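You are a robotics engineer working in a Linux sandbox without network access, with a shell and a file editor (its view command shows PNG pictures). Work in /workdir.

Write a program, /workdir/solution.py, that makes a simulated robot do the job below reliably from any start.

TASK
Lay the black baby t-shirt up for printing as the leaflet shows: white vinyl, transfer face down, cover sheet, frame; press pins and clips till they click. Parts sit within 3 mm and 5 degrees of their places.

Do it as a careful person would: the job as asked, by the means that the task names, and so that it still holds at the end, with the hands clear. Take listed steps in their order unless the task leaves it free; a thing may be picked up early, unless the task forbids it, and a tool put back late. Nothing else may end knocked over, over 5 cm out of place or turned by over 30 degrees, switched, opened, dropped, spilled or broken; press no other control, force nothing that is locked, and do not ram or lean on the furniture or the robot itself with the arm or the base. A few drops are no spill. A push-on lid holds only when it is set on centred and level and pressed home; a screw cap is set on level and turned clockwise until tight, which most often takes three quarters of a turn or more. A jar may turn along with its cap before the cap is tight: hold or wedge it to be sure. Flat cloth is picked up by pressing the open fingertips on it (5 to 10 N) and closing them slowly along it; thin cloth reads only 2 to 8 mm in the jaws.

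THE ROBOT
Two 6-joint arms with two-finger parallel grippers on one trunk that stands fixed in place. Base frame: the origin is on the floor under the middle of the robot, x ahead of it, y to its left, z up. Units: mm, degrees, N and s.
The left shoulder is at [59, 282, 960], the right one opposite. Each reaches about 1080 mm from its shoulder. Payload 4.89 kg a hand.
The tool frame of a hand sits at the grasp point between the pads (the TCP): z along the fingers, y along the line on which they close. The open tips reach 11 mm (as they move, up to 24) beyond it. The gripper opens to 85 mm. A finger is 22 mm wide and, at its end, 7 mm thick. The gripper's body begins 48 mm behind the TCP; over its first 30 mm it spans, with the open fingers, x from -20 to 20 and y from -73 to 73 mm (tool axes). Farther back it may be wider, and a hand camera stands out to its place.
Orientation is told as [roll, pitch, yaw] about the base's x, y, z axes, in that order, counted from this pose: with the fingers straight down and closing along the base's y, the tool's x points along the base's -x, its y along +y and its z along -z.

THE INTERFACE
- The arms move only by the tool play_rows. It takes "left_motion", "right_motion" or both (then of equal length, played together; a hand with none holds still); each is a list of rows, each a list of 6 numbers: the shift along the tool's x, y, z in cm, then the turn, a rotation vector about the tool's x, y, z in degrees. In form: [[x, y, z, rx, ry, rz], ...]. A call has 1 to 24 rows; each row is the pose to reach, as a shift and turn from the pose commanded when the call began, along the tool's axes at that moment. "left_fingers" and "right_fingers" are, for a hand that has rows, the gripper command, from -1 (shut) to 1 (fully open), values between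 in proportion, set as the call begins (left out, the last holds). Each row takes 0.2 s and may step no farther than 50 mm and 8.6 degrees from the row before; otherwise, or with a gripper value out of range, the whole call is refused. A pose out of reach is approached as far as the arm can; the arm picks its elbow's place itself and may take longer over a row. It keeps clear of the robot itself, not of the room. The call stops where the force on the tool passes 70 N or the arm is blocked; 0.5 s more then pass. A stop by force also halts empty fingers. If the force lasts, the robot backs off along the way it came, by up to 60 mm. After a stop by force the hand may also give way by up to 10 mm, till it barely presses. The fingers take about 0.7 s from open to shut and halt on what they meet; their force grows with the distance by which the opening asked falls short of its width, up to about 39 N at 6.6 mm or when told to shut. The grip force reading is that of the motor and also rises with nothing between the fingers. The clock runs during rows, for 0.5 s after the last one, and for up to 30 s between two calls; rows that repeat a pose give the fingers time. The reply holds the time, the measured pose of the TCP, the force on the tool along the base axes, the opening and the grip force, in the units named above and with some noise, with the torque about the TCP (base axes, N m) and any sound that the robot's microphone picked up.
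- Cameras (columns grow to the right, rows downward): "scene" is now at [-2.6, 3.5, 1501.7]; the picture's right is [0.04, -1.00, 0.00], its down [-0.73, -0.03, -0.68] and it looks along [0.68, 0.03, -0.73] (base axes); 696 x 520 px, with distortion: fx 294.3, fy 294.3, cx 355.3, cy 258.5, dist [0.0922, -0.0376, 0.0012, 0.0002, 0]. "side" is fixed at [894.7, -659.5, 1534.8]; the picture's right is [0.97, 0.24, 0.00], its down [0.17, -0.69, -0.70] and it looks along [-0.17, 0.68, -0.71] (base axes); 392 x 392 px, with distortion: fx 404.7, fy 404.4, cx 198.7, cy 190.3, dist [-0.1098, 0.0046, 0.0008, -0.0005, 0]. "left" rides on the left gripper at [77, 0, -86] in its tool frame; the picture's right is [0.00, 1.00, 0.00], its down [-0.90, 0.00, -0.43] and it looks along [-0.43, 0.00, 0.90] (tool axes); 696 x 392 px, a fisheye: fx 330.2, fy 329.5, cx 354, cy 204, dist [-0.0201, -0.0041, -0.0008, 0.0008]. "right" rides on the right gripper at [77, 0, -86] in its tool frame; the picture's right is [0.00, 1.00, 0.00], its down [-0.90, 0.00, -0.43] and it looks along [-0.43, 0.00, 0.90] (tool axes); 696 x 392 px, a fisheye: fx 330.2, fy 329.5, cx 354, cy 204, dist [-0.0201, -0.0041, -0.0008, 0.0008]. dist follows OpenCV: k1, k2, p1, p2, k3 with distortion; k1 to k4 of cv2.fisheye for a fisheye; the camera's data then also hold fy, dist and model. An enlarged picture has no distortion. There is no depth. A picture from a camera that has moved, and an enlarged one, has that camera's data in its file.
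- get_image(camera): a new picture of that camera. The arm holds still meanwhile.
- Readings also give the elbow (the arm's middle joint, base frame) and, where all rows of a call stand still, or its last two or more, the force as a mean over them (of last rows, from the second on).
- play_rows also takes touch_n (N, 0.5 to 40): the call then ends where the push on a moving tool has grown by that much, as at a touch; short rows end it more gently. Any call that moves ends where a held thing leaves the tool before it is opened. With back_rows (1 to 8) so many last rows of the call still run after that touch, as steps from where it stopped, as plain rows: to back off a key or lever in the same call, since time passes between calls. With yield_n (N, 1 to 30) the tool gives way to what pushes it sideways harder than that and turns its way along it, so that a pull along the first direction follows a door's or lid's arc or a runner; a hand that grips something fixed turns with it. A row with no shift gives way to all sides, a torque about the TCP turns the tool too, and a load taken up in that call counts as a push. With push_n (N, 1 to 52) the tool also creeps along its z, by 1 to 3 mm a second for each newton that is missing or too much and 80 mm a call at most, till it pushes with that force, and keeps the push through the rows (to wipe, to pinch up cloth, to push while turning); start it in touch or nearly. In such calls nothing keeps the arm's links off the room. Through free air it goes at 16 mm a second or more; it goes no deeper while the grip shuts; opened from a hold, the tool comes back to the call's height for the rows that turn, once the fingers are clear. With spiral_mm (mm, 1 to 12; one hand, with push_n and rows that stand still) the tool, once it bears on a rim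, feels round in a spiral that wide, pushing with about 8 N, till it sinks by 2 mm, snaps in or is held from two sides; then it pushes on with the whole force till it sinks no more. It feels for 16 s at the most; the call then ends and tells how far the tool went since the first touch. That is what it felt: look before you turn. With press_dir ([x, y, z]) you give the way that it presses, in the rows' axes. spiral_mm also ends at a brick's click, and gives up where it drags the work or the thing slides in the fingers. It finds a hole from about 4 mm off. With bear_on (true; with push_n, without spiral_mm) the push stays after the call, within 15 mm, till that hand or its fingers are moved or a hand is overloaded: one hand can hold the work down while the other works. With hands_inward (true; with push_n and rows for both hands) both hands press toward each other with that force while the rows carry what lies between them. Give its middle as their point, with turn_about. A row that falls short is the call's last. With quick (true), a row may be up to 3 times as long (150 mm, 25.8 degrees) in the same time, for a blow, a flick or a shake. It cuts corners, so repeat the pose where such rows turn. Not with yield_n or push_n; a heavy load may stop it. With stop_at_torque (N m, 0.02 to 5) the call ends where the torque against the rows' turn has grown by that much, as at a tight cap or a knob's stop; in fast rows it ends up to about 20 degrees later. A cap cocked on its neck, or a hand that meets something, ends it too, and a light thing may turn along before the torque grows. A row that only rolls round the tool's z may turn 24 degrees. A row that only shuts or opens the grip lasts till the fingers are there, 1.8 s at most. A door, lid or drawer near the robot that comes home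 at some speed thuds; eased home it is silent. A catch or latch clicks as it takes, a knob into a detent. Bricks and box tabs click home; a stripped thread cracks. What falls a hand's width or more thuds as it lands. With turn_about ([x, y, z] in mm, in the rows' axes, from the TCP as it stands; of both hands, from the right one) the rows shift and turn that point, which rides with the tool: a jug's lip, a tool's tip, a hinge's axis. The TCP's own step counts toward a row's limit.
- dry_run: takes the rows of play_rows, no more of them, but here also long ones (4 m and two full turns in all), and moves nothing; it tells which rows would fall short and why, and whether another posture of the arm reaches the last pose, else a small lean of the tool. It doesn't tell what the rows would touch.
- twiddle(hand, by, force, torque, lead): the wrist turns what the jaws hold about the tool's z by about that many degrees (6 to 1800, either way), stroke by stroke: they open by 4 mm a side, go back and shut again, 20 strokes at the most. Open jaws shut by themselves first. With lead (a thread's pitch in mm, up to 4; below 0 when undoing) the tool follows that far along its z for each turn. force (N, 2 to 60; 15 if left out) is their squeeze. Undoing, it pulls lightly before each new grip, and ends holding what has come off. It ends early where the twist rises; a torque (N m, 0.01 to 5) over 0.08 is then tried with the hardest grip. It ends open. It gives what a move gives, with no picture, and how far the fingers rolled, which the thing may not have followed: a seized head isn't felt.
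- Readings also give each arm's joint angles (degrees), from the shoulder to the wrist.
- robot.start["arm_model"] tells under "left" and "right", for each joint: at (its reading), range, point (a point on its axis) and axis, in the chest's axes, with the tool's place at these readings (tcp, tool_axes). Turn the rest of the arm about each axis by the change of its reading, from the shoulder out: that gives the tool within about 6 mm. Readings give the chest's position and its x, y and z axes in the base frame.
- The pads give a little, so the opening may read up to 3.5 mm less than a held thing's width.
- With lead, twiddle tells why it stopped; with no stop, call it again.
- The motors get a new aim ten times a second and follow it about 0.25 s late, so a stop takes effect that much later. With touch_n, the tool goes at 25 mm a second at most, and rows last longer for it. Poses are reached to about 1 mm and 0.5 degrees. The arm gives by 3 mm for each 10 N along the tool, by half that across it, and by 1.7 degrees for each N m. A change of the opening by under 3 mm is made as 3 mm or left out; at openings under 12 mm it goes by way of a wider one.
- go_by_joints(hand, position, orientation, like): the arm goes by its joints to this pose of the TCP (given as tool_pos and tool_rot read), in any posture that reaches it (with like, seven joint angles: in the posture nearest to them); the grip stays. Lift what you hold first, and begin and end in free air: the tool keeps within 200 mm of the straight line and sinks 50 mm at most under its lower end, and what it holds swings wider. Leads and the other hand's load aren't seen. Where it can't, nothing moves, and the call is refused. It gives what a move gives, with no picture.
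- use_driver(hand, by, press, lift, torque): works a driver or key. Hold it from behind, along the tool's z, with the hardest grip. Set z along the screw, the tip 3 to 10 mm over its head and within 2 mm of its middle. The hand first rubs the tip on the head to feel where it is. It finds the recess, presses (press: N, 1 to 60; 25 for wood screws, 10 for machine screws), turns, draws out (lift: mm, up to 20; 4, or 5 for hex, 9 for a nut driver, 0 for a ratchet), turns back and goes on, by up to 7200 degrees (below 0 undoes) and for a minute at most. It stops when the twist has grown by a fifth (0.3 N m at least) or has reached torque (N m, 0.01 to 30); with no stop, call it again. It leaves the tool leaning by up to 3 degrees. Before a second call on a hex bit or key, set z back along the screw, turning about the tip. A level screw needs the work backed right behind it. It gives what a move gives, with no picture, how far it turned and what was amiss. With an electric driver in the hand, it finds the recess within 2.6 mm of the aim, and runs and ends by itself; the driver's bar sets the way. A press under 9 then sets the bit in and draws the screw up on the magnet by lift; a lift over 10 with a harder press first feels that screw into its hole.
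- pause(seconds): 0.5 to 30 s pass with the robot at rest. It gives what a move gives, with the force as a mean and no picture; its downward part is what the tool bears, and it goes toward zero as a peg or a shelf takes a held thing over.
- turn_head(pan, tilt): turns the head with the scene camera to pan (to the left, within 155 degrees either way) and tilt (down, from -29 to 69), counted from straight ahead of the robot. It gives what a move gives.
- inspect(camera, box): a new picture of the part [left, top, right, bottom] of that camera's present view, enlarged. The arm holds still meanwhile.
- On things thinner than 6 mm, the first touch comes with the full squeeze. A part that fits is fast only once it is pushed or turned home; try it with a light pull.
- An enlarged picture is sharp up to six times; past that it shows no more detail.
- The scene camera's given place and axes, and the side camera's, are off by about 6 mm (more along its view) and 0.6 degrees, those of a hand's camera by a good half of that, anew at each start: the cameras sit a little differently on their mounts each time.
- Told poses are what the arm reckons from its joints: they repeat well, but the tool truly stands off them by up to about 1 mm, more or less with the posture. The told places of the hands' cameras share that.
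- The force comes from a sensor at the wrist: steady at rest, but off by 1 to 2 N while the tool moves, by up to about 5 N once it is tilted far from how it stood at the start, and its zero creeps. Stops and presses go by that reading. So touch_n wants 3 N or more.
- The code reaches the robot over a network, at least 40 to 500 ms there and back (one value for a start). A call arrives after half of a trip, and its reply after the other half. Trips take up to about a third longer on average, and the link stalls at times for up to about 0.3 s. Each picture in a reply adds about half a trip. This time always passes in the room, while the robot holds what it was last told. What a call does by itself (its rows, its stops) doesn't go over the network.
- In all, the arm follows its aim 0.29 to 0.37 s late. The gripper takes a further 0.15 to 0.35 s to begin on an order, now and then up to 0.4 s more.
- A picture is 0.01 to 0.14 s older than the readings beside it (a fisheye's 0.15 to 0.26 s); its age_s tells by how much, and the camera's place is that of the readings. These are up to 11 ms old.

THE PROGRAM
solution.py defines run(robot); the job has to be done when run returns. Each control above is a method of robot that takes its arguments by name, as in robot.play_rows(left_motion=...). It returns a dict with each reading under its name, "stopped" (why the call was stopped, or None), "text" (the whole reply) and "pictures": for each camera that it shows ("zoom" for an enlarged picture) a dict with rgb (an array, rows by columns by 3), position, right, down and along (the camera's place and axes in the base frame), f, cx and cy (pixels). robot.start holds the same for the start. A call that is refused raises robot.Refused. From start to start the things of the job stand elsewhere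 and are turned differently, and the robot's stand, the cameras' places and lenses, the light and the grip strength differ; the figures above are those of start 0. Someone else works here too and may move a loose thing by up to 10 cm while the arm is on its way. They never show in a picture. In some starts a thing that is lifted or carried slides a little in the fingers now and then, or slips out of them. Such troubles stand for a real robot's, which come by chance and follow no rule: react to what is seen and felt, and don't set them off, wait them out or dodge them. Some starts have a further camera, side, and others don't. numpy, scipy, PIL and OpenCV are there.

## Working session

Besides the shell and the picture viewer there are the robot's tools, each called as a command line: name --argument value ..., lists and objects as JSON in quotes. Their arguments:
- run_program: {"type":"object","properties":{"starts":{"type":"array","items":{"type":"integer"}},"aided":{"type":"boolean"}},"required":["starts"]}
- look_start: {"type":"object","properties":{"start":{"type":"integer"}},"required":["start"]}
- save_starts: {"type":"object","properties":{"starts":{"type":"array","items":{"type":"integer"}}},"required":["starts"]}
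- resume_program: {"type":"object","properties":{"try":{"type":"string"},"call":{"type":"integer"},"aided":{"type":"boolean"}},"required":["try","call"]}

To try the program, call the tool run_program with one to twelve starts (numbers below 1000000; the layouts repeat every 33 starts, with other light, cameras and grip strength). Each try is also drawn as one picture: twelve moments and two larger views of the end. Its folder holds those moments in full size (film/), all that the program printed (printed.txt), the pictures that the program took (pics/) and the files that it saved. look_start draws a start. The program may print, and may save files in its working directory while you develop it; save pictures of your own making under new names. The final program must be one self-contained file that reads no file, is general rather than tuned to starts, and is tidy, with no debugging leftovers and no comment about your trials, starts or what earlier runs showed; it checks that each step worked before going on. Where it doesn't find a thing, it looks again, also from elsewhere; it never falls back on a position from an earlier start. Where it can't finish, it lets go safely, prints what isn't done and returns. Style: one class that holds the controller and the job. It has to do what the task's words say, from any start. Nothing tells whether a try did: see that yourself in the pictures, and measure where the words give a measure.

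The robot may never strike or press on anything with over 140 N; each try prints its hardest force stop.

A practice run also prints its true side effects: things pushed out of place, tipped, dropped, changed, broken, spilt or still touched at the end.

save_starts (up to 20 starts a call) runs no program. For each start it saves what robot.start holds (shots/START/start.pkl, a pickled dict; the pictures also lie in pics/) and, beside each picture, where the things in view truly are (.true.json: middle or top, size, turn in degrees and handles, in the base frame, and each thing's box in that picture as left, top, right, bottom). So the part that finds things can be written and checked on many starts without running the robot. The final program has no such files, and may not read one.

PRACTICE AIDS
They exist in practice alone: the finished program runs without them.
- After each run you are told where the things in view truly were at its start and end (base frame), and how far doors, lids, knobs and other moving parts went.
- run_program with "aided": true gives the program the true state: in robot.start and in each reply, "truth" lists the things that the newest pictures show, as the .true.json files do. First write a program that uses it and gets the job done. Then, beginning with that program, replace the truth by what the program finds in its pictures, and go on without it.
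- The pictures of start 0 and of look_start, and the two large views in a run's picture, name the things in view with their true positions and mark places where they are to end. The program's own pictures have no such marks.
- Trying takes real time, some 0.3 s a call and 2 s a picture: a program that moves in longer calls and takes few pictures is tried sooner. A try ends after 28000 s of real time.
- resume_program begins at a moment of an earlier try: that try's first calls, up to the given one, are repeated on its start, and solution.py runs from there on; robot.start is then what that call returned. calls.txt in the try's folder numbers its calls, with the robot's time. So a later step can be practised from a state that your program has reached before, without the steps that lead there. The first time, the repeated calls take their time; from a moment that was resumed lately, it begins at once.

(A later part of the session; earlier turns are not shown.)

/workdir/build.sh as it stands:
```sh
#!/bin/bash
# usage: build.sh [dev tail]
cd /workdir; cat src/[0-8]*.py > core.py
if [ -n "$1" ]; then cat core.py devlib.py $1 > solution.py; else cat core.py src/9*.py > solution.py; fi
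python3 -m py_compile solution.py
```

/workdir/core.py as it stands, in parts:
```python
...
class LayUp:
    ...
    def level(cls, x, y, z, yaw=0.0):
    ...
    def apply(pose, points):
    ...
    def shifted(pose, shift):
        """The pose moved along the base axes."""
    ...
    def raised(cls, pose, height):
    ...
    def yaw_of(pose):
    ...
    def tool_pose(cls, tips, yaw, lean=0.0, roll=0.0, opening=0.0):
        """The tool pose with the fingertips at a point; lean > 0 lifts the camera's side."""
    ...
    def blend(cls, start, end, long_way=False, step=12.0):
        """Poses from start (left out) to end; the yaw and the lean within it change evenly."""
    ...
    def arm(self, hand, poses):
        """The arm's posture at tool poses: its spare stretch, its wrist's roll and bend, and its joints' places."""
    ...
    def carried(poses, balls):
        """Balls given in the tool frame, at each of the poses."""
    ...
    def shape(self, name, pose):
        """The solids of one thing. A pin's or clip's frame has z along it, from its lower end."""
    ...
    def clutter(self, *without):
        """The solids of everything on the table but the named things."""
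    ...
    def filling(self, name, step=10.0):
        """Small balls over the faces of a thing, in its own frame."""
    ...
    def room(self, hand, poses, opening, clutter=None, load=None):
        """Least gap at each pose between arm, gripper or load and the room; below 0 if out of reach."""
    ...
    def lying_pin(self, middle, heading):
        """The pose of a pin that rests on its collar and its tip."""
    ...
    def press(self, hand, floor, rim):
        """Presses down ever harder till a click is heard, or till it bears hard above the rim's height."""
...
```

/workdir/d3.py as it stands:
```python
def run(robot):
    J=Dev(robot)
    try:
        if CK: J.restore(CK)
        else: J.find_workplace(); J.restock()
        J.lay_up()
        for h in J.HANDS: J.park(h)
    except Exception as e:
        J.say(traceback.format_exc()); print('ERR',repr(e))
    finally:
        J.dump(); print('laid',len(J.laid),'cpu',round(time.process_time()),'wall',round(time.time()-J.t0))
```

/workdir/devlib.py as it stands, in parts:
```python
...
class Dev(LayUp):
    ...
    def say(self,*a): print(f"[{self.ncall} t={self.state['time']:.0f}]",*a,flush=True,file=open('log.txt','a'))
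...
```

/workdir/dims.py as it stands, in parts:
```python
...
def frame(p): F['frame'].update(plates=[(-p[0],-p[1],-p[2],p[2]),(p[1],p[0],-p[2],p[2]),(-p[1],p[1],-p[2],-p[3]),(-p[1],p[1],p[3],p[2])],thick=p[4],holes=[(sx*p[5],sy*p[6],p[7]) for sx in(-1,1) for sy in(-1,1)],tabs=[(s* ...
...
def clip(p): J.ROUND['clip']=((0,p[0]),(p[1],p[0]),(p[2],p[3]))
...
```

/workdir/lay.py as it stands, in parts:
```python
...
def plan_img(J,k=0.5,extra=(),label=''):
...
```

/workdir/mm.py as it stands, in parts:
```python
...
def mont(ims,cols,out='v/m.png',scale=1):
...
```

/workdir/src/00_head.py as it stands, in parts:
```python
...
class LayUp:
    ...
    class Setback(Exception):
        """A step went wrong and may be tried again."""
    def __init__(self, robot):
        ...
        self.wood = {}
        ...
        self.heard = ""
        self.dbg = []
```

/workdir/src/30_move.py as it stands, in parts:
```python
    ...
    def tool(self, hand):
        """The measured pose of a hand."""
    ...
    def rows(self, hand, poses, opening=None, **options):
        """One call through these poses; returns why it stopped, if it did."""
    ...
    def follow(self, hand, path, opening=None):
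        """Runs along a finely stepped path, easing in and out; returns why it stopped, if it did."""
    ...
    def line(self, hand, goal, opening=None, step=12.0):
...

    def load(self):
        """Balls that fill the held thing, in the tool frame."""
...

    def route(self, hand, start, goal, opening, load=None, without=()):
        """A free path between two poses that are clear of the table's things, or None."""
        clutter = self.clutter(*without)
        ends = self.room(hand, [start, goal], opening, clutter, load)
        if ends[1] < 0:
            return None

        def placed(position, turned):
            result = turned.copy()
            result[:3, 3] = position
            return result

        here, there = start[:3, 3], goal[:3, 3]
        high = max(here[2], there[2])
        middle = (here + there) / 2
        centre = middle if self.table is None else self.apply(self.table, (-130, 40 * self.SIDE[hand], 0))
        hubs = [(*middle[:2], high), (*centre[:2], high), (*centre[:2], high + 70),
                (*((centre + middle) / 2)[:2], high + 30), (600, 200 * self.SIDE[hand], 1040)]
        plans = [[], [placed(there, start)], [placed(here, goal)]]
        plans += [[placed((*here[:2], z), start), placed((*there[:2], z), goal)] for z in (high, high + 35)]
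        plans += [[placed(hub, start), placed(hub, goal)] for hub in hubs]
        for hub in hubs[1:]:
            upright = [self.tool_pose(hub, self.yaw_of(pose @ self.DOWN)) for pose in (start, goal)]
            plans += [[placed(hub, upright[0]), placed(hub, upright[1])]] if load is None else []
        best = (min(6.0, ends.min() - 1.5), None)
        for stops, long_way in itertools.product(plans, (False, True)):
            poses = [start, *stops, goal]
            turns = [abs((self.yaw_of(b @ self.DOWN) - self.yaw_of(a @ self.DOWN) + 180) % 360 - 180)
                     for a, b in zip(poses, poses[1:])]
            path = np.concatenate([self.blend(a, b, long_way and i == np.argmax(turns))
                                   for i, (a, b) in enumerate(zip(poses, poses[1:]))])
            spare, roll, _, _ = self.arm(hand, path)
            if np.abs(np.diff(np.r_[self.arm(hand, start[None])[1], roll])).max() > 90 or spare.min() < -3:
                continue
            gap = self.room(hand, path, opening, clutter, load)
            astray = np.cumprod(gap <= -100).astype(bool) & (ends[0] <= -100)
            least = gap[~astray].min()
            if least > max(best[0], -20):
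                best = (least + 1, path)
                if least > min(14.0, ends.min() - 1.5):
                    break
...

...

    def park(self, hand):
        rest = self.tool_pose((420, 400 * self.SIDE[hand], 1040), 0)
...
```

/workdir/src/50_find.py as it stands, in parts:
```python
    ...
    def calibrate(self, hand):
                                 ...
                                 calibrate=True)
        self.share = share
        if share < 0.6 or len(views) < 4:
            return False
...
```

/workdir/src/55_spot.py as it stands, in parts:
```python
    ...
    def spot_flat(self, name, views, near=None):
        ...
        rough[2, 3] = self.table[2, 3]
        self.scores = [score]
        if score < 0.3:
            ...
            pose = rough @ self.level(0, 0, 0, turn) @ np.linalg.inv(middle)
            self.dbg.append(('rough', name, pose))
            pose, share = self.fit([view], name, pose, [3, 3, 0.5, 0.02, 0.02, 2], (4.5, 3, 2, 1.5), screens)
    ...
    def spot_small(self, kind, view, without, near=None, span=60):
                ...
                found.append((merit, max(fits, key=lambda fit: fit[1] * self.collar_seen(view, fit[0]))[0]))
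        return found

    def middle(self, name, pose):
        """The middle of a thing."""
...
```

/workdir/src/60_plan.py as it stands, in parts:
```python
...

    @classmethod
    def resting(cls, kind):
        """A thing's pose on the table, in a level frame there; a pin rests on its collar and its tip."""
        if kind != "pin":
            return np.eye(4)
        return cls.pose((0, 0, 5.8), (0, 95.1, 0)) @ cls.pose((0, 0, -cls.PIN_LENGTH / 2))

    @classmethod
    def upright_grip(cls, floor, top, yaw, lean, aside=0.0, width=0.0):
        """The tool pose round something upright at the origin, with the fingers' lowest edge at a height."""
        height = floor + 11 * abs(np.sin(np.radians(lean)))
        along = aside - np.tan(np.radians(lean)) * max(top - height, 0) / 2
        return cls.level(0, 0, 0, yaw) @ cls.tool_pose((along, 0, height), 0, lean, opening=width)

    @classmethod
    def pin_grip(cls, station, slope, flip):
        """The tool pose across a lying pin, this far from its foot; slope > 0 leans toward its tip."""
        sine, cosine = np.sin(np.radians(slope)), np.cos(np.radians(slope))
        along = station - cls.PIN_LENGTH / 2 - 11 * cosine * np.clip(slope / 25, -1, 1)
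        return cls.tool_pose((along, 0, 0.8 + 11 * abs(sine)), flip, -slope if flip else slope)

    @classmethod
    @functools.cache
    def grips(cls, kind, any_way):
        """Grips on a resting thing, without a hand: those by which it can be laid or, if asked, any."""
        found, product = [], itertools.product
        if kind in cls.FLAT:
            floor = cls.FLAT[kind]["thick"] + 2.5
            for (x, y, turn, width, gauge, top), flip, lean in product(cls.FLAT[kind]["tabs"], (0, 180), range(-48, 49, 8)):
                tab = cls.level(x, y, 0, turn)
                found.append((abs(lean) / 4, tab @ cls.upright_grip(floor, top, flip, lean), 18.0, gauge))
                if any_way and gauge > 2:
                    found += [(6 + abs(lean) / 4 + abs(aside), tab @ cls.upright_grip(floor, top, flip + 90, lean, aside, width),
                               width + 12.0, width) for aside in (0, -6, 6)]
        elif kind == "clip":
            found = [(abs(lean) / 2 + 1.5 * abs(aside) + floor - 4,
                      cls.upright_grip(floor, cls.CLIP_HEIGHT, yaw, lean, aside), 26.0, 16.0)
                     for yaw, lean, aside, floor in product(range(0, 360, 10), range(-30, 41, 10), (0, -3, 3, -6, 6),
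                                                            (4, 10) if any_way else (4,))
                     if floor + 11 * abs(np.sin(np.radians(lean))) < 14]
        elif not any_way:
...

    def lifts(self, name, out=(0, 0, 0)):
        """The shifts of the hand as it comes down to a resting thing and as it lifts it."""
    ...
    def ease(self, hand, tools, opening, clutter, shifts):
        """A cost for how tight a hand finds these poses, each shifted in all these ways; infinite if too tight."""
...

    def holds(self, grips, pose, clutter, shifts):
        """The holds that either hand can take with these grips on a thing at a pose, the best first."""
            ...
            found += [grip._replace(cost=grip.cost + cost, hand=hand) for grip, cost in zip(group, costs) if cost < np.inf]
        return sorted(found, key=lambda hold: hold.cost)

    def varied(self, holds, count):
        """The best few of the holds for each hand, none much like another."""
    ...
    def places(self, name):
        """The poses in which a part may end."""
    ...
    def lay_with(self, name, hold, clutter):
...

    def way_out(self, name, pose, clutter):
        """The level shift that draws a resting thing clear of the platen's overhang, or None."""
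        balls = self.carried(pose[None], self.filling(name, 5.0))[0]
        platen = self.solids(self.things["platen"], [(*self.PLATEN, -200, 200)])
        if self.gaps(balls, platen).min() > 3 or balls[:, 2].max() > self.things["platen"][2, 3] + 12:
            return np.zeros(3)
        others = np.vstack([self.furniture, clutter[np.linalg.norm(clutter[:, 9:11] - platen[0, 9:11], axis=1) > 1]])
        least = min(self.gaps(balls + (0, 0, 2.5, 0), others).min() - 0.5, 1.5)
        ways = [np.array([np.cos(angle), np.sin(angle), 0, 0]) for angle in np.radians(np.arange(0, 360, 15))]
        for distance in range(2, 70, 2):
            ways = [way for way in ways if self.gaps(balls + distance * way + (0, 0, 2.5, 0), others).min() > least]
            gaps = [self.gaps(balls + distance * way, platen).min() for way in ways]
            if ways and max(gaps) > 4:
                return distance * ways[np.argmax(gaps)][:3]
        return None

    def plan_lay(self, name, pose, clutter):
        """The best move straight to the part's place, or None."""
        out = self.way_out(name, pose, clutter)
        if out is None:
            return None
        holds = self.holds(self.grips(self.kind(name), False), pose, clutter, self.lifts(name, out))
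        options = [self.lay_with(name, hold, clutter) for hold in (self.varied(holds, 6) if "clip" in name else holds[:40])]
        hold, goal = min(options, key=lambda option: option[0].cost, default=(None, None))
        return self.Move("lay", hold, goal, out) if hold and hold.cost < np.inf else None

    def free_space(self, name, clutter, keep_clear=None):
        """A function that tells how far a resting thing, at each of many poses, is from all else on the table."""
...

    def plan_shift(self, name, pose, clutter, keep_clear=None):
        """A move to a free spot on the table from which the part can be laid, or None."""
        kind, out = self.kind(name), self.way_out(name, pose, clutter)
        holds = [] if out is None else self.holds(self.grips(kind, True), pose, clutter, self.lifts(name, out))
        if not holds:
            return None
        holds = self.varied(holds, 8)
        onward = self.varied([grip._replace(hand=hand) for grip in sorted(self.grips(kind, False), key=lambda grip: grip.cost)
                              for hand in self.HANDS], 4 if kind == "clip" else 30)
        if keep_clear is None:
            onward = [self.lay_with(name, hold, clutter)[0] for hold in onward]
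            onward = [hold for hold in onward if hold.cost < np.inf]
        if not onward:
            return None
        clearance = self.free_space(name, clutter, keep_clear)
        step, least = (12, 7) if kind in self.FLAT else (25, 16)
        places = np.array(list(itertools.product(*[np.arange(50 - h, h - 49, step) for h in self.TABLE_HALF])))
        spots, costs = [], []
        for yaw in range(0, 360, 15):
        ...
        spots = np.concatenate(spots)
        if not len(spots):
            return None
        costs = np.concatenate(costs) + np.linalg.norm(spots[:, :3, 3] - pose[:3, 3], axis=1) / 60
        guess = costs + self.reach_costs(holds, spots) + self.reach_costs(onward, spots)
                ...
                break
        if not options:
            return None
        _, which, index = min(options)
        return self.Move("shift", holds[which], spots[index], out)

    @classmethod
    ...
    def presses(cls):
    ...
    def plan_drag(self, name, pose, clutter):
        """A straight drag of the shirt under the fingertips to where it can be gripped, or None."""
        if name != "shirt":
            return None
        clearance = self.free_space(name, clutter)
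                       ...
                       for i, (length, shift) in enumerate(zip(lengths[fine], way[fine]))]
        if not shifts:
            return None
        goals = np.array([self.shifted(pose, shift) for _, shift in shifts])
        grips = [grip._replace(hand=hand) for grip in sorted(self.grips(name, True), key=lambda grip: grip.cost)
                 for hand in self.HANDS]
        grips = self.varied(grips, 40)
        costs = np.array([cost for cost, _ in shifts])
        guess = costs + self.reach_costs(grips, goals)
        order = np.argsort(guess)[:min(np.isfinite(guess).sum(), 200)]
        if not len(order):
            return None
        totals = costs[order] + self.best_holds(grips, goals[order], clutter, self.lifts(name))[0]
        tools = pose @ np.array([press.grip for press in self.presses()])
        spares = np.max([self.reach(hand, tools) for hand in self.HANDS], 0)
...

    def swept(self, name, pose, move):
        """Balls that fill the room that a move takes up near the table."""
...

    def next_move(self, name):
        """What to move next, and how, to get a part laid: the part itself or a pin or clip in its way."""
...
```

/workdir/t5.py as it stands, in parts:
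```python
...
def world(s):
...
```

```bash
cd /workdir; python3 - <<'E'
s=open('src/30_move.py').read()
old=s[s.index('    def route('):s.index('    def park(')]
new='''    def route(self, hand, start, goal, opening, load=None, without=()):
        """A free path between two poses that are clear of the table's things, or None."""
        bulk = (opening, self.clutter(*without), load)
        if self.room(hand, [goal], *bulk)[0] < 0:
            return None
        path = self.open_route(hand, start, goal, bulk)
        if path is None:
            first, last = self.gate(hand, start, bulk), self.gate(hand, goal, bulk)
            path = self.open_route(hand, first, last, bulk)
            if path is not None:
                path = np.concatenate([self.blend(start, first), path, self.blend(last, goal)])
        return path

    def gate(self, hand, pose, bulk):
        """The roomiest pose that a short, straight move from a pose reaches."""
        shifts = np.array([(0, 0, 0), (0, 0, 50)] + [(far * np.cos(angle), far * np.sin(angle), up) for far in (50, 110)
                                                      for angle in np.radians(range(0, 360, 45)) for up in (0, 40)])
        ways = [self.shifted(pose, share * shift) for shift in shifts for share in np.linspace(0, 1, 7)]
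        gaps = self.room(hand, ways, *bulk).reshape(len(shifts), -1)
        merits = np.minimum(gaps[:, -1], 35) - 0.03 * np.linalg.norm(shifts, axis=1)
        return self.shifted(pose, shifts[np.where(gaps.min(1) > min(gaps[0, 0] - 1, 6), merits, -np.inf).argmax()])

    def open_route(self, hand, start, goal, bulk):
        """The first of some plain paths that leaves the hand and its load enough room, or None."""
        def placed(position, turned):
            result = turned.copy()
            result[:3, 3] = position
            return result

        ends = self.room(hand, [start, goal], *bulk)
        here, there = start[:3, 3], goal[:3, 3]
        high = max(here[2], there[2])
        middle = (here + there) / 2
        centre = middle if self.table is None else self.apply(self.table, (-130, 40 * self.SIDE[hand], 0))
        hubs = [(*middle[:2], high), (*centre[:2], high), (*centre[:2], high + 70),
                (*((centre + middle) / 2)[:2], high + 30), (600, 200 * self.SIDE[hand], 1040)]
        plans = [[], [placed(there, start)], [placed(here, goal)]]
        plans += [[placed((*here[:2], z), start), placed((*there[:2], z), goal)] for z in (high, high + 35)]
        plans += [[placed(hub, start), placed(hub, goal)] for hub in hubs]
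        for hub in hubs[1:] if bulk[2] is None else ():
            plans.append([placed(hub, self.tool_pose(hub, self.yaw_of(pose @ self.DOWN))) for pose in (start, goal)])
        best = (min(6.0, ends.min() - 1.5), None)
        for stops, long_way in itertools.product(plans, (False, True)):
            poses = [start, *stops, goal]
            turns = [abs((self.yaw_of(b @ self.DOWN) - self.yaw_of(a @ self.DOWN) + 180) % 360 - 180)
                     for a, b in zip(poses, poses[1:])]
            path = np.concatenate([self.blend(a, b, long_way and i == np.argmax(turns))
                                   for i, (a, b) in enumerate(zip(poses, poses[1:]))])
            spare, roll, _, _ = self.arm(hand, path)
            if np.abs(np.diff(np.r_[self.arm(hand, start[None])[1], roll])).max() > 90 or spare.min() < -3:
                continue
            gap = self.room(hand, path, *bulk)
            astray = np.cumprod(gap <= -100).astype(bool) & (ends[0] <= -100)
            least = gap[~astray].min(initial=100)
            if least > max(best[0], -20):
                best = (least + 1, path)
                if least > min(14.0, ends.min() - 1.5):
                    break
        return best[1]

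    def travel(self, hand, goal, opening=None):
        """Takes a hand through free air to a pose, with the other out of its way."""
        if goal[0, 3] > 480:
            self.park(self.HANDS[1 - self.HANDS.index(hand)])
        load = self.load(self.held["name"], self.held["pose"]) if self.held and self.held["hand"] == hand else None
        for _ in range(3):
            path = self.route(hand, self.tool(hand), goal, max(self.opening(hand), opening or 0.0), load)
            if path is None:
                raise self.Setback(f"there is no free way for the {hand} hand")
            if self.follow(hand, path, opening):
                raise self.Setback(f"the {hand} hand was stopped on its way")
            if np.linalg.norm(self.tool(hand)[:3, 3] - goal[:3, 3]) < 4:
                return
        raise self.Setback(f"the {hand} hand does not get to its place")

    def rise(self, hand, height):
        """Lifts a hand straight up."""
        goal = self.raised(self.tool(hand), height)
        if self.line(hand, goal):
            self.line(hand, goal)

'''
s=s.replace(old,new)
old=s[s.index('    def load('):s.index('    def route(')]
s=s.replace(old,'''    def load(self, name, pose):
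        """Balls that fill a thing at a pose in the tool frame."""
        balls = self.filling(name, 25.0)
        return np.c_[self.apply(pose, balls[:, :3]), balls[:, 3]]

''')
s=s.replace('''    def load(self, name''','''    def wiggle(self, hand, goal, force):
        """Creeps down to a pose in small circles, to get past an edge; returns why it stopped, if it did."""
        drop = self.tool(hand)[2, 3] - goal[2, 3]
        turns = np.arange(1, 24) * np.pi / 4
        heights = np.maximum(drop - 0.3 * np.arange(1, 24), 0)
        path = [self.shifted(goal, (1.4 * np.cos(turn), 1.4 * np.sin(turn), height)) for turn, height in zip(turns, heights)]
        return self.rows(hand, path + [self.raised(goal, heights[-1])], touch_n=force)

    def load(self, name''')
open('src/30_move.py','w').write(s)

s=open('src/60_plan.py').read()
old=s[s.index('    @classmethod\n    @functools.cache\n    def grips'):s.index('    def lifts')]
new='''    @classmethod
    def tab_grips(cls, kind, any_way):
        """Grips on a flat part's tabs: by their faces or, if any way will do, by their edges."""
        floor = cls.FLAT[kind]["thick"] + 2.5
        for (x, y, turn, width, gauge, top), flip, lean in itertools.product(
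                cls.FLAT[kind]["tabs"], (0, 180), range(-48, 49, 8)):
            tab = cls.level(x, y, 0, turn)
            grip = tab @ cls.upright_grip(floor, top, flip, lean)
            yield abs(lean) / 4 + 2 * (x * grip[0, 0] > 0), grip, 18.0, gauge
            for aside in (0, -4, 4, -8, 8) if any_way and gauge > 2 else ():
                yield (8 + abs(lean) / 4 + abs(aside), tab @ cls.upright_grip(floor, top, flip + 90, lean, aside, width),
                       width + 10.0, width)

    @classmethod
    def clip_grips(cls, any_way):
        for yaw, lean, aside, floor in itertools.product(range(0, 360, 10), range(-30, 41, 10), (0, -3, 3, -6, 6),
                                                         (4, 10) if any_way else (4,)):
            if floor + 11 * abs(np.sin(np.radians(lean))) < 14:
                yield (abs(lean) / 2 + 1.5 * abs(aside) + floor - 4,
                       cls.upright_grip(floor, cls.CLIP_HEIGHT, yaw, lean, aside), 26.0, 16.0)

    @classmethod
    def pin_grips(cls, any_way):
        """Slanting grips by which a pin can be stood up or, if any way will do, also others across it or end to end."""
        if not any_way:
            for station, slope, flip in itertools.product((31, 34, 37, 40), range(30, 61, 5), (0, 180)):
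                if station - 22 * np.cos(np.radians(slope)) + 6 * np.sin(np.radians(slope)) > 18:
                    yield abs(station - 34) / 3, cls.pin_grip(station, slope, flip), 20.0, 8.0
            return
        for station, slope, flip in itertools.product(range(-6, 51, 4), range(-50, 51, 10), (0, 180)):
            ends = station - 11 * np.cos(np.radians(slope)) * (np.clip(slope / 25, -1, 1) + np.array([1, -1]))
            if 4 < station + 10 * (slope == 0) and station - 10 * (slope == 0) < 43:
                cost = abs(station - 22) / 4 + abs(slope) / 5
                yield cost, cls.pin_grip(station, slope, flip), 22.0, 13.0
                if (ends[0] > 18 and slope > -15) or (ends[1] < 9.5 and slope < 15):
                    yield cost + 3, cls.pin_grip(station, slope, flip), 13.0, 8.0
        for skew, aside, flip in itertools.product(range(-20, 21, 4), range(-9, 10), (90, 270)):
            worst = abs(aside) + cls.PIN_LENGTH / 2 * abs(np.sin(np.radians(skew)))
            if worst < 10:
                yield (10 + abs(skew) / 3 + worst ** 2 / 8, cls.upright_grip(0.8, 0, flip + skew, 0, aside, 47),
                       58.0, cls.PIN_LENGTH)

    @classmethod
    @functools.cache
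    def grips(cls, kind, any_way):
        """Grips on a resting thing, without a hand, the best first: those by which it can be laid or, if asked, any."""
        found = {"pin": cls.pin_grips, "clip": cls.clip_grips}.get(kind, functools.partial(cls.tab_grips, kind))(any_way)
        back = np.linalg.inv(cls.resting(kind))
        return sorted((cls.Hold(cost, None, back @ grip, opening, width) for cost, grip, opening, width in found),
                      key=lambda hold: hold.cost)

'''
s=s.replace(old,new)
old=s[s.index('    def holds('):s.index('    def varied')]
new='''    def holds(self, name, grips, pose, clutter, shifts):
        """Holds that either hand can take with these grips on a thing at a pose, the best first."""
        found = []
        for hand in self.HANDS:
            count = len(found)
            for first in range(0, len(grips), 120):
                for opening in {grip.opening for grip in grips[first:first + 120]}:
                    group = [grip._replace(hand=hand) for grip in grips[first:first + 120] if grip.opening == opening]
                    costs = self.ease(hand, pose @ np.array([hold.grip for hold in group]), opening, clutter, shifts)
                    found += [hold._replace(cost=hold.cost + cost + self.distrust(name, hold))
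                              for hold, cost in zip(group, costs) if cost < np.inf]
                if sum(hold.cost < group[-1].cost + 5 for hold in found[count:]) > 25:
                    break
        return sorted(found, key=lambda hold: hold.cost)

    def distrust(self, name, hold):
        """A cost for the holds like this one that have gone wrong on a thing."""
        return 8.0 * sum(other == name and failed.hand == hold.hand and np.abs(failed.grip - hold.grip)[:3, :3].max() < 0.3
                         for other, failed in self.failed)

'''
s=s.replace(old,new)
old=s[s.index('    def way_out('):s.index('    def free_space')]
new='''    def way_out(self, name, pose, clutter):
        """The level shift that draws a resting thing clear of what overhangs it at the platen, or None."""
        balls = self.carried(pose[None], self.filling(name, 5.0))[0]
        platen = self.things["platen"]
        overhang = np.vstack([self.shape("platen", platen)[:1]] + [self.shape(part, self.things[part]) for part in self.laid])
        overhang[:, 14] = 200
        if self.gaps(balls, overhang).min() > 3 or balls[:, 2].max() > platen[2, 3] + 12:
            return np.zeros(3)
        others = np.vstack([self.furniture, clutter[self.gaps(np.c_[clutter[:, 9:12], 0 * clutter[:, 0]], overhang) > 0]])
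        least = min(self.gaps(balls + (0, 0, 2.5, 0), others).min() - 0.5, 1.5)
        ways = [np.array([np.cos(angle), np.sin(angle), 0, 0]) for angle in np.radians(np.arange(0, 360, 15))]
        for distance in range(2, 70, 2):
            ways = [way for way in ways if self.gaps(balls + distance * way + (0, 0, 2.5, 0), others).min() > least]
            gaps = [self.gaps(balls + distance * way, overhang).min() for way in ways]
            if ways and max(gaps) > 4:
                return distance * ways[np.argmax(gaps)][:3]
        return None

    def plan_lay(self, name, pose, clutter):
        """Moves straight to the part's place, the best first."""
        out = self.way_out(name, pose, clutter)
        holds = [] if out is None else self.holds(name, self.grips(self.kind(name), False), pose, clutter, self.lifts(name, out))
        options = [self.lay_with(name, hold, clutter) for hold in (self.varied(holds, 6) if "clip" in name else holds[:40])]
        return [self.Move("lay", hold, goal, out) for hold, goal in sorted(options, key=lambda option: option[0].cost)
                if hold.cost < np.inf]

'''
s=s.replace(old,new)
old=s[s.index('    def plan_shift('):s.index('        clearance = self.free_space(name, clutter, keep_clear)')]
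new='''    def plan_shift(self, name, pose, clutter, keep_clear=None):
        """Moves to a free spot on the table from which the part can be laid, the best first."""
        out = self.way_out(name, pose, clutter)
        holds = [] if out is None else self.holds(name, self.grips(self.kind(name), True), pose, clutter, self.lifts(name, out))
        return [self.Move("shift", hold, spot, out)
                for hold, spot in self.spots(name, pose, self.varied(holds, 8), clutter, keep_clear)]

    def spots(self, name, pose, holds, clutter, keep_clear=None):
        """Pairs of one of the holds and a free spot where it can set the part down, the best first."""
        kind = self.kind(name)
        onward = self.varied([grip._replace(hand=hand) for grip in self.grips(kind, False) for hand in self.HANDS],
                             4 if kind == "clip" else 30) if holds else []
        if keep_clear is None:
            onward = [self.lay_with(name, hold, clutter)[0] for hold in onward]
            onward = [hold for hold in onward if hold.cost < np.inf]
        if not onward:
            return []
'''
s=s.replace(old,new)
s=s.replace('''        if not len(spots):
            return None
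''','''        if not len(spots):
            return []
''')
s=s.replace('''        if not options:
            return None
        _, which, index = min(options)
        return self.Move("shift", holds[which], spots[index], out)
''','''        return [(holds[which], spots[index]) for _, which, index in sorted(options)]
''')
s=s.replace('''        return found

    def plan_drag''','''        return sorted(found, key=lambda hold: hold.cost)

    def plan_drag''')
s=s.replace('''A straight drag of the shirt under the fingertips to where it can be gripped, or None."""
        if name != "shirt":
            return None''','''Straight drags of the shirt under the fingertips to where it can be gripped, the best first."""
        if name != "shirt":
            return []''')
s=s.replace('''        if not shifts:
            return None
''','''        if not shifts:
            return []
''')
s=s.replace('''        grips = [grip._replace(hand=hand) for grip in sorted(self.grips(name, True), key=lambda grip: grip.cost)
                 for hand in self.HANDS]
        grips = self.varied(grips, 40)
''','''        grips = self.varied([grip._replace(hand=hand) for grip in self.grips(name, True) for hand in self.HANDS], 40)
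''')
s=s.replace('''        if not len(order):
            return None
''','''        if not len(order):
            return []
''')
old=s[s.index('        tools = pose @ np.array([press.grip for press in self.presses()])'):s.index('    def swept')]
new='''        presses = self.holds(name, self.presses(), pose, np.vstack([clutter, self.shape(name, pose)[-1:]]), self.lifts(name)[:3])
        moves = []
        for index in order[np.argsort(totals)[:min(np.isfinite(totals).sum(), 10)]]:
            shift = shifts[index][1] * min(1.0, self.DRAG_STEP / np.linalg.norm(shifts[index][1]))
            way = [shift / 2, shift, shift + (0, 0, self.HOVER)]
            moves += [self.Move("drag", press, self.shifted(pose, shift), np.zeros(3)) for press in self.varied(presses, 12)
                      if self.ease(press.hand, (pose @ press.grip)[None], press.opening, clutter, way)[0] < np.inf]
            if len(moves) > 5:
                return sorted(moves, key=lambda move: move.hold.cost)
        return moves

'''
s=s.replace(old,new)
old=s[s.index('    def next_move('):]
new='''    def carry_height(self, name, goal):
        """How far over its goal a carried thing arrives."""
        if name in self.FLAT:
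            return self.table[2, 3] + self.lifts(name)[-1][2] - goal[2, 3]
        return self.HOVER + 10 * (goal[2, 2] > 0.5)

    def passable(self, name, moves):
        """The first of the moves for which there are free ways to the thing and on with it, or None."""
        pose = self.things[name]
        for move in moves[:3] + moves[3::4][:5]:
            hand, grip, opening = move.hold[1:4]
            if self.route(hand, self.tool(hand), self.raised(pose @ grip, self.HOVER), opening) is None:
                continue
            lifted = self.shifted(pose @ grip, self.lifts(name, move.out)[-1])
            over = self.raised(move.goal @ grip, self.carry_height(name, move.goal))
            load = self.load(name, np.linalg.inv(grip))
            if move.how == "drag" or self.route(hand, lifted, over, move.hold.width, load, (name,)) is not None:
                return move
        return None

    def next_move(self, name):
        """What to move next, and how, to get a part laid: the part itself or a pin or clip in its way."""
        pose = self.things[name]
        small = [other for other in self.things
                 if self.kind(other) in self.ROUND and other != name and other not in self.laid]
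        for planners in ((self.plan_lay, self.plan_shift), (self.plan_drag,)):
            for planner in planners:
                move = self.passable(name, planner(name, pose, self.clutter(name)))
                if move:
                    return name, move
            for planner in planners if small else ():
                for move in planner(name, pose, self.clutter(name, *small))[:1]:
                    swept = self.swept(name, pose, move)
                    gaps = {other: self.gaps(swept, self.shape(other, self.things[other])).min() for other in small}
                    for other in sorted((other for other in small if gaps[other] < 18), key=gaps.get):
                        aside = self.passable(other, self.plan_shift(other, self.things[other], self.clutter(other), swept))
                        if aside:
                            return other, aside
        return name, None

    def hemmed_in(self):
        """The loose clips that no hand could take once the flat parts lie on the platen."""
        stack = [self.shape(name, self.places(name)[0]) for name in self.FLAT]
        stack = np.vstack(stack + [self.shape("platen", self.things["platen"])])
        clips = [name for name in self.things if self.kind(name) == "clip" and name not in self.laid]
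        return [name for name in clips
                if not any(hold.cost < 30 for hold in self.holds(name, self.grips("clip", False), self.things[name],
                                                                 stack, self.lifts(name)))]
'''
s=s.replace(old,new)
open('src/60_plan.py','w').write(s)
s=open('src/00_head.py').read()
s=s.replace('''        self.dbg = []
''','''        self.failed = []
''')
open('src/00_head.py','w').write(s)
s=open('src/55_spot.py').read()
s='\n'.join(l for l in s.split('\n') if 'self.dbg' not in l and 'self.scores' not in l)
open('src/55_spot.py','w').write(s)
s=open('src/50_find.py').read()
s=s.replace("        self.share = share\n","        self.say('calibrated', hand, round(share, 2), platen[:3, 3])\n")
open('src/50_find.py','w').write(s)
E
cat > t6.py <<'E'
from lay import *
def simulate(J,ims=None,label=''):
    out=[]; ok=True
    rest={h:J.tool_pose((420,400*J.SIDE[h],1040),0) for h in J.HANDS}; J.tool=lambda h:rest[h]
    def do(n,m,t):
        T=J.things[n]@m.hold.grip; sl=np.degrees(np.arcsin(T[2,0]))
        if m.how!='lay' or m.hold.cost>18 or t>5: out.append(f"{n}:{m.how}:{m.hold.hand[0]}{sl:.0f}/w{m.hold.width:.0f}/c{m.hold.cost:.0f}"+(f"/out{np.linalg.norm(m.out):.0f}" if np.any(m.out) else '')+(f'({t:.0f}s)' if t>5 else ''))
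        J.things[n]=m.goal
    for name in J.PARTS:
        if name in('pad','shirt'):
            for c in J.hemmed_in():
                m=J.passable(c,J.plan_shift(c,J.things[c],J.clutter(c))); out.append('hem')
                if m: do(c,m,0)
        for step in range(10):
            t=time.time(); n,m=J.next_move(name); t=time.time()-t
            if m is None:
                out.append(f'{name.upper()}:NONE'); ok=False
                if ims is not None: ims.append(plan_img(J,label=f'{label} {n} NONE'))
                J.things[name]=J.places(name)[0]; break
            do(n,m,t)
            if m.how=='lay': break
        else: out.append(name+':LOOP'); ok=False; J.things[name]=J.places(name)[0]
        J.laid.append(name)
    return ok,out
if __name__=='__main__':
    ims=[]
    for s in map(int,sys.argv[1:]):
        t=time.time(); ok,out=simulate(world(s),ims,str(s)); print(s,'OK' if ok else 'FAIL',' '.join(out),f'{time.time()-t:.0f}s',flush=True)
    if ims: mont(ims[:25],5,out=f'v/p{sys.argv[1]}.png')
E
./build.sh d3.py; (python3 t6.py 0 1 2 3 4 5 6 7 8 9 > /tmp/a.txt 2>&1 &  python3 t6.py 10 11 12 13 14 15 16 17 18 19 > /tmp/b.txt 2>&1; wait); cat /tmp/a.txt /tmp/b.txt
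```

```text
0 OK hem clip 4:shift:l0/w16/c16/out6 pad:shift:l0/w26/c10 pin 2:shift:l-0/w13/c2 shirt:lay:l16/w3/c19 clip 1:lay:r-10/w16/c23/out4 20s
1 OK pin 2:shift:r0/w47/c33/out2 shirt:drag:r-36/w0/c23 shirt:drag:r-36/w0/c7 shirt:shift:r-40/w36/c23(6s) 22s
2 OK pin 2:shift:l-20/w13/c14 shirt:shift:l8/w3/c7(7s) 21s
3 OK shirt:drag:l36/w0/c8 shirt:shift:l24/w3/c12(6s) clip 2:lay:l10/w16/c21/out4 19s
4 OK pad:shift:l8/w26/c28 pin 1:shift:l-0/w13/c2 shirt:drag:l36/w0/c7 shirt:shift:l-8/w36/c11(7s) 25s
5 OK pin 2:shift:l-20/w13/c6 shirt:shift:l8/w36/c15(7s) 20s
6 FAIL pin 1:shift:l0/w47/c28/out4 PIN 2:NONE shirt:drag:r-36/w0/c10 shirt:drag:l0/w0/c1 17s
7 OK pin 1:shift:l-0/w13/c3 shirt:drag:l48/w0/c14 shirt:drag:l12/w0/c3 shirt:shift:l0/w3/c2(6s) 19s
8 OK pin 2:shift:l-0/w47/c15 shirt:shift:l0/w36/c22(6s) clip 4:lay:l0/w16/c22/out2 18s
9 OK pad:shift:l0/w26/c19/out30(5s) pin 2:lay:r40/w8/c20 clip 1:shift:l0/w16/c1 shirt:drag:l-12/w0/c16 shirt:drag:l0/w0/c2 shirt:shift:l0/w3/c4 21s
10 OK pin 1:shift:l0/w13/c2/out6 pin 2:shift:l-0/w13/c8 shirt:drag:l12/w0/c3 clip 1:lay:l-30/w16/c22 clip 2:lay:r-10/w16/c26/out6 18s
11 OK pin 1:shift:l-20/w13/c6 pin 2:shift:r-40/w13/c15 shirt:drag:l48/w0/c10 shirt:drag:l0/w0/c2 clip 3:lay:l10/w16/c19 clip 4:lay:r10/w16/c23/out4 22s
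12 OK pad:shift:l0/w3/c1 shirt:drag:l48/w0/c10 shirt:drag:l0/w0/c1 shirt:shift:l0/w3/c2(7s) clip 2:lay:l10/w16/c26/out6 25s
13 OK pad:shift:l-8/w26/c13 pin 1:shift:l-10/w13/c6 shirt:drag:l-36/w0/c6 shirt:drag:l0/w0/c1 clip 3:lay:l-10/w16/c26/out6 17s
14 OK shirt:shift:l0/w3/c5(7s) clip 4:lay:r-10/w16/c21/out2 20s
15 OK pin 2:shift:r-0/w47/c15 clip 1:shift:l-20/w16/c12 shirt:drag:l48/w0/c7 shirt:drag:l0/w0/c1 18s
16 OK pad:lay:r40/w3/c23 pin 1:shift:l-0/w13/c2 shirt:shift:l0/w3/c3(6s) 19s
17 OK pin 1:shift:r-0/w47/c35/out6 shirt:drag:l48/w0/c14 shirt:lay:r-40/w3/c20 14s
18 OK shirt:drag:l12/w0/c12 shirt:drag:l0/w0/c1 shirt:shift:l0/w3/c2(7s) clip 3:lay:r-10/w16/c21/out4 20s
19 OK pin 1:shift:l-0/w13/c1 pin 2:shift:r0/w13/c3 shirt:drag:l-12/w0/c3 shirt:shift:l16/w3/c10(6s) 20s
```

```bash
cd /workdir; python3 - <<'E'
s=open('src/60_plan.py').read()
old=s[s.index('        for skew, aside, flip in itertools.product(range(-20, 21, 4)'):s.index('    @classmethod\n    @functools.cache\n    def grips')]
new='''        for station, roll, flip in itertools.product((-6, -2), (-15, 15), (0, 180)):
            tips = (station - cls.PIN_LENGTH / 2, 3.3 * np.tan(np.radians(-roll if flip else roll)), 4.4)
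            yield 18, cls.tool_pose(tips, flip, 0, roll), 13.0, 8.0
        for skew, aside, lean, flip in itertools.product(range(-20, 21, 4), range(-9, 10), (0, -5, 5), (90, 270)):
            worst = abs(aside) + cls.PIN_LENGTH / 2 * abs(np.sin(np.radians(skew)))
            if worst < 10:
                yield (10 + abs(skew) / 3 + worst ** 2 / 8 + abs(lean),
                       cls.upright_grip(0.8, 0, flip + skew, lean, aside, cls.PIN_LENGTH), 58.0, cls.PIN_LENGTH)

'''
s=s.replace(old,new)
open('src/60_plan.py','w').write(s)
E
./build.sh d3.py; cat > t7.py <<'E'
from lay import *
J=world(6); P=J.things['platen']
for g in J.grips('pin',True):
    if g.cost==18 and g.opening==13 and abs((J.resting('pin')@g.grip)[2,1])>.1: print('mid-plane to axis',J.apply(np.linalg.inv(g.grip),(0,0,3)).round(1))
J.things={'platen':P,'pad':J.places('pad')[0]}; J.laid=['pad']
for label,base,normal in (('front',(0,-70),-90),('left',(-102,0),180),('left2',(-102,-35),180)):
  print(label)
  for gap in (0,3,6):
    row=[]
    for head in range(0,360,12):
        d=np.array([np.cos(np.radians(head)),np.sin(np.radians(head))]); nrm=np.array([np.cos(np.radians(normal)),np.sin(np.radians(normal))]); c=d@nrm; sn=np.sqrt(max(0,1-c*c))
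        need=max(-(s-23.5)*c+r*sn for s,r in ((0,4),(11,5.5),(16,5.5),(43.5,4),(47,1.7)))
        m=J.apply(P,(*(np.array(base)+nrm*(need+gap)),0)); pose=J.lying_pin(m,head-90); J.things['pin 1']=pose
        cl=J.clutter('pin 1'); out=J.way_out('pin 1',pose,cl)
        h=J.holds('pin 1',J.grips('pin',True),pose,cl,J.lifts('pin 1',out))
        row.append(f'{h[0].width:.0f}:{h[0].cost:.0f}' if h else f'--{head}--')
    print(gap,' '.join(row),flush=True)
E
python3 t6.py 6 & time python3 t7.py; wait
```

```text
mid-plane to axis [-9.1  0.  20.9]
mid-plane to axis [ 9.1  0.  20.9]
mid-plane to axis [-9.1 -0.  20.9]
mid-plane to axis [ 9.1 -0.  20.9]
mid-plane to axis [-5.1  0.  20.9]
mid-plane to axis [ 5.1  0.  20.9]
mid-plane to axis [-5.1 -0.  20.9]
mid-plane to axis [ 5.1 -0.  20.9]
front
0 47:26 47:37 8:16 13:9 13:5 13:4 13:2 13:2 13:2 13:2 13:4 13:5 13:9 8:16 47:37 47:26 47:34 8:14 13:8 13:6 13:4 13:3 13:2 13:2 13:3 13:4 13:6 13:8 8:14 47:34
3 47:21 47:29 8:12 13:7 13:4 13:3 13:2 13:1 13:1 13:2 13:3 13:4 13:7 8:12 47:29 47:21 47:27 8:12 13:7 13:5 13:3 13:2 13:2 13:2 13:2 13:3 13:5 13:7 8:12 47:27
6 47:17 47:23 13:10 13:6 13:3 13:2 13:1 13:1 13:1 13:1 13:2 13:3 13:6 13:10 47:23 47:17 47:22 13:10 13:6 13:4 13:2 13:2 13:1 13:1 13:2 13:2 13:4 13:6 13:10 47:22
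6 OK pin 1:shift:l0/w47/c28/out4 pin 2:shift:r-0/w8/c21 shirt:drag:r-36/w0/c10 shirt:drag:l0/w0/c1 21s
left
0 13:1 13:3 13:5 13:9 13:17 8:20 8:30 47:37 47:35 47:41 8:18 8:12 13:9 13:6 13:4 13:2 13:4 13:6 13:9 8:12 8:18 47:41 47:35 47:37 8:30 8:20 13:17 13:9 13:5 13:3
3 13:1 13:2 13:5 13:8 13:11 13:19 8:23 47:30 47:28 47:33 8:14 13:11 13:7 13:5 13:3 13:1 13:3 13:5 13:7 13:11 8:14 47:33 47:28 47:30 8:23 13:19 13:11 13:8 13:5 13:2
6 13:1 13:2 13:4 13:7 13:9 13:14 8:21 47:24 47:22 8:17 8:11 13:8 13:6 13:4 13:2 13:1 13:2 13:4 13:6 13:8 8:11 8:17 47:22 47:24 8:21 13:14 13:9 13:7 13:4 13:2
left2
0 13:2 13:2 13:4 13:5 13:7 8:12 8:29 47:35 47:31 47:38 13:11 13:7 13:5 13:3 13:3 13:2 13:3 13:4 13:6 13:7 13:11 47:38 47:31 47:35 8:29 8:12 13:7 13:4 13:3 13:2
3 13:1 13:2 13:3 13:4 13:6 13:9 8:22 47:26 47:24 8:17 13:9 13:6 13:4 13:3 13:2 13:2 13:2 13:3 13:5 13:6 13:9 8:17 47:24 47:26 8:22 13:9 13:6 13:3 13:2 13:1
6 13:1 13:1 13:2 13:4 13:5 13:8 8:14 47:20 47:19 8:13 13:8 13:5 13:3 13:2 13:1 13:1 13:2 13:3 13:4 13:6 13:8 8:13 47:19 47:20 8:14 13:8 13:4 13:3 13:2 13:1
real	0m56.324s
user	1m13.841s
sys	0m3.463s
```

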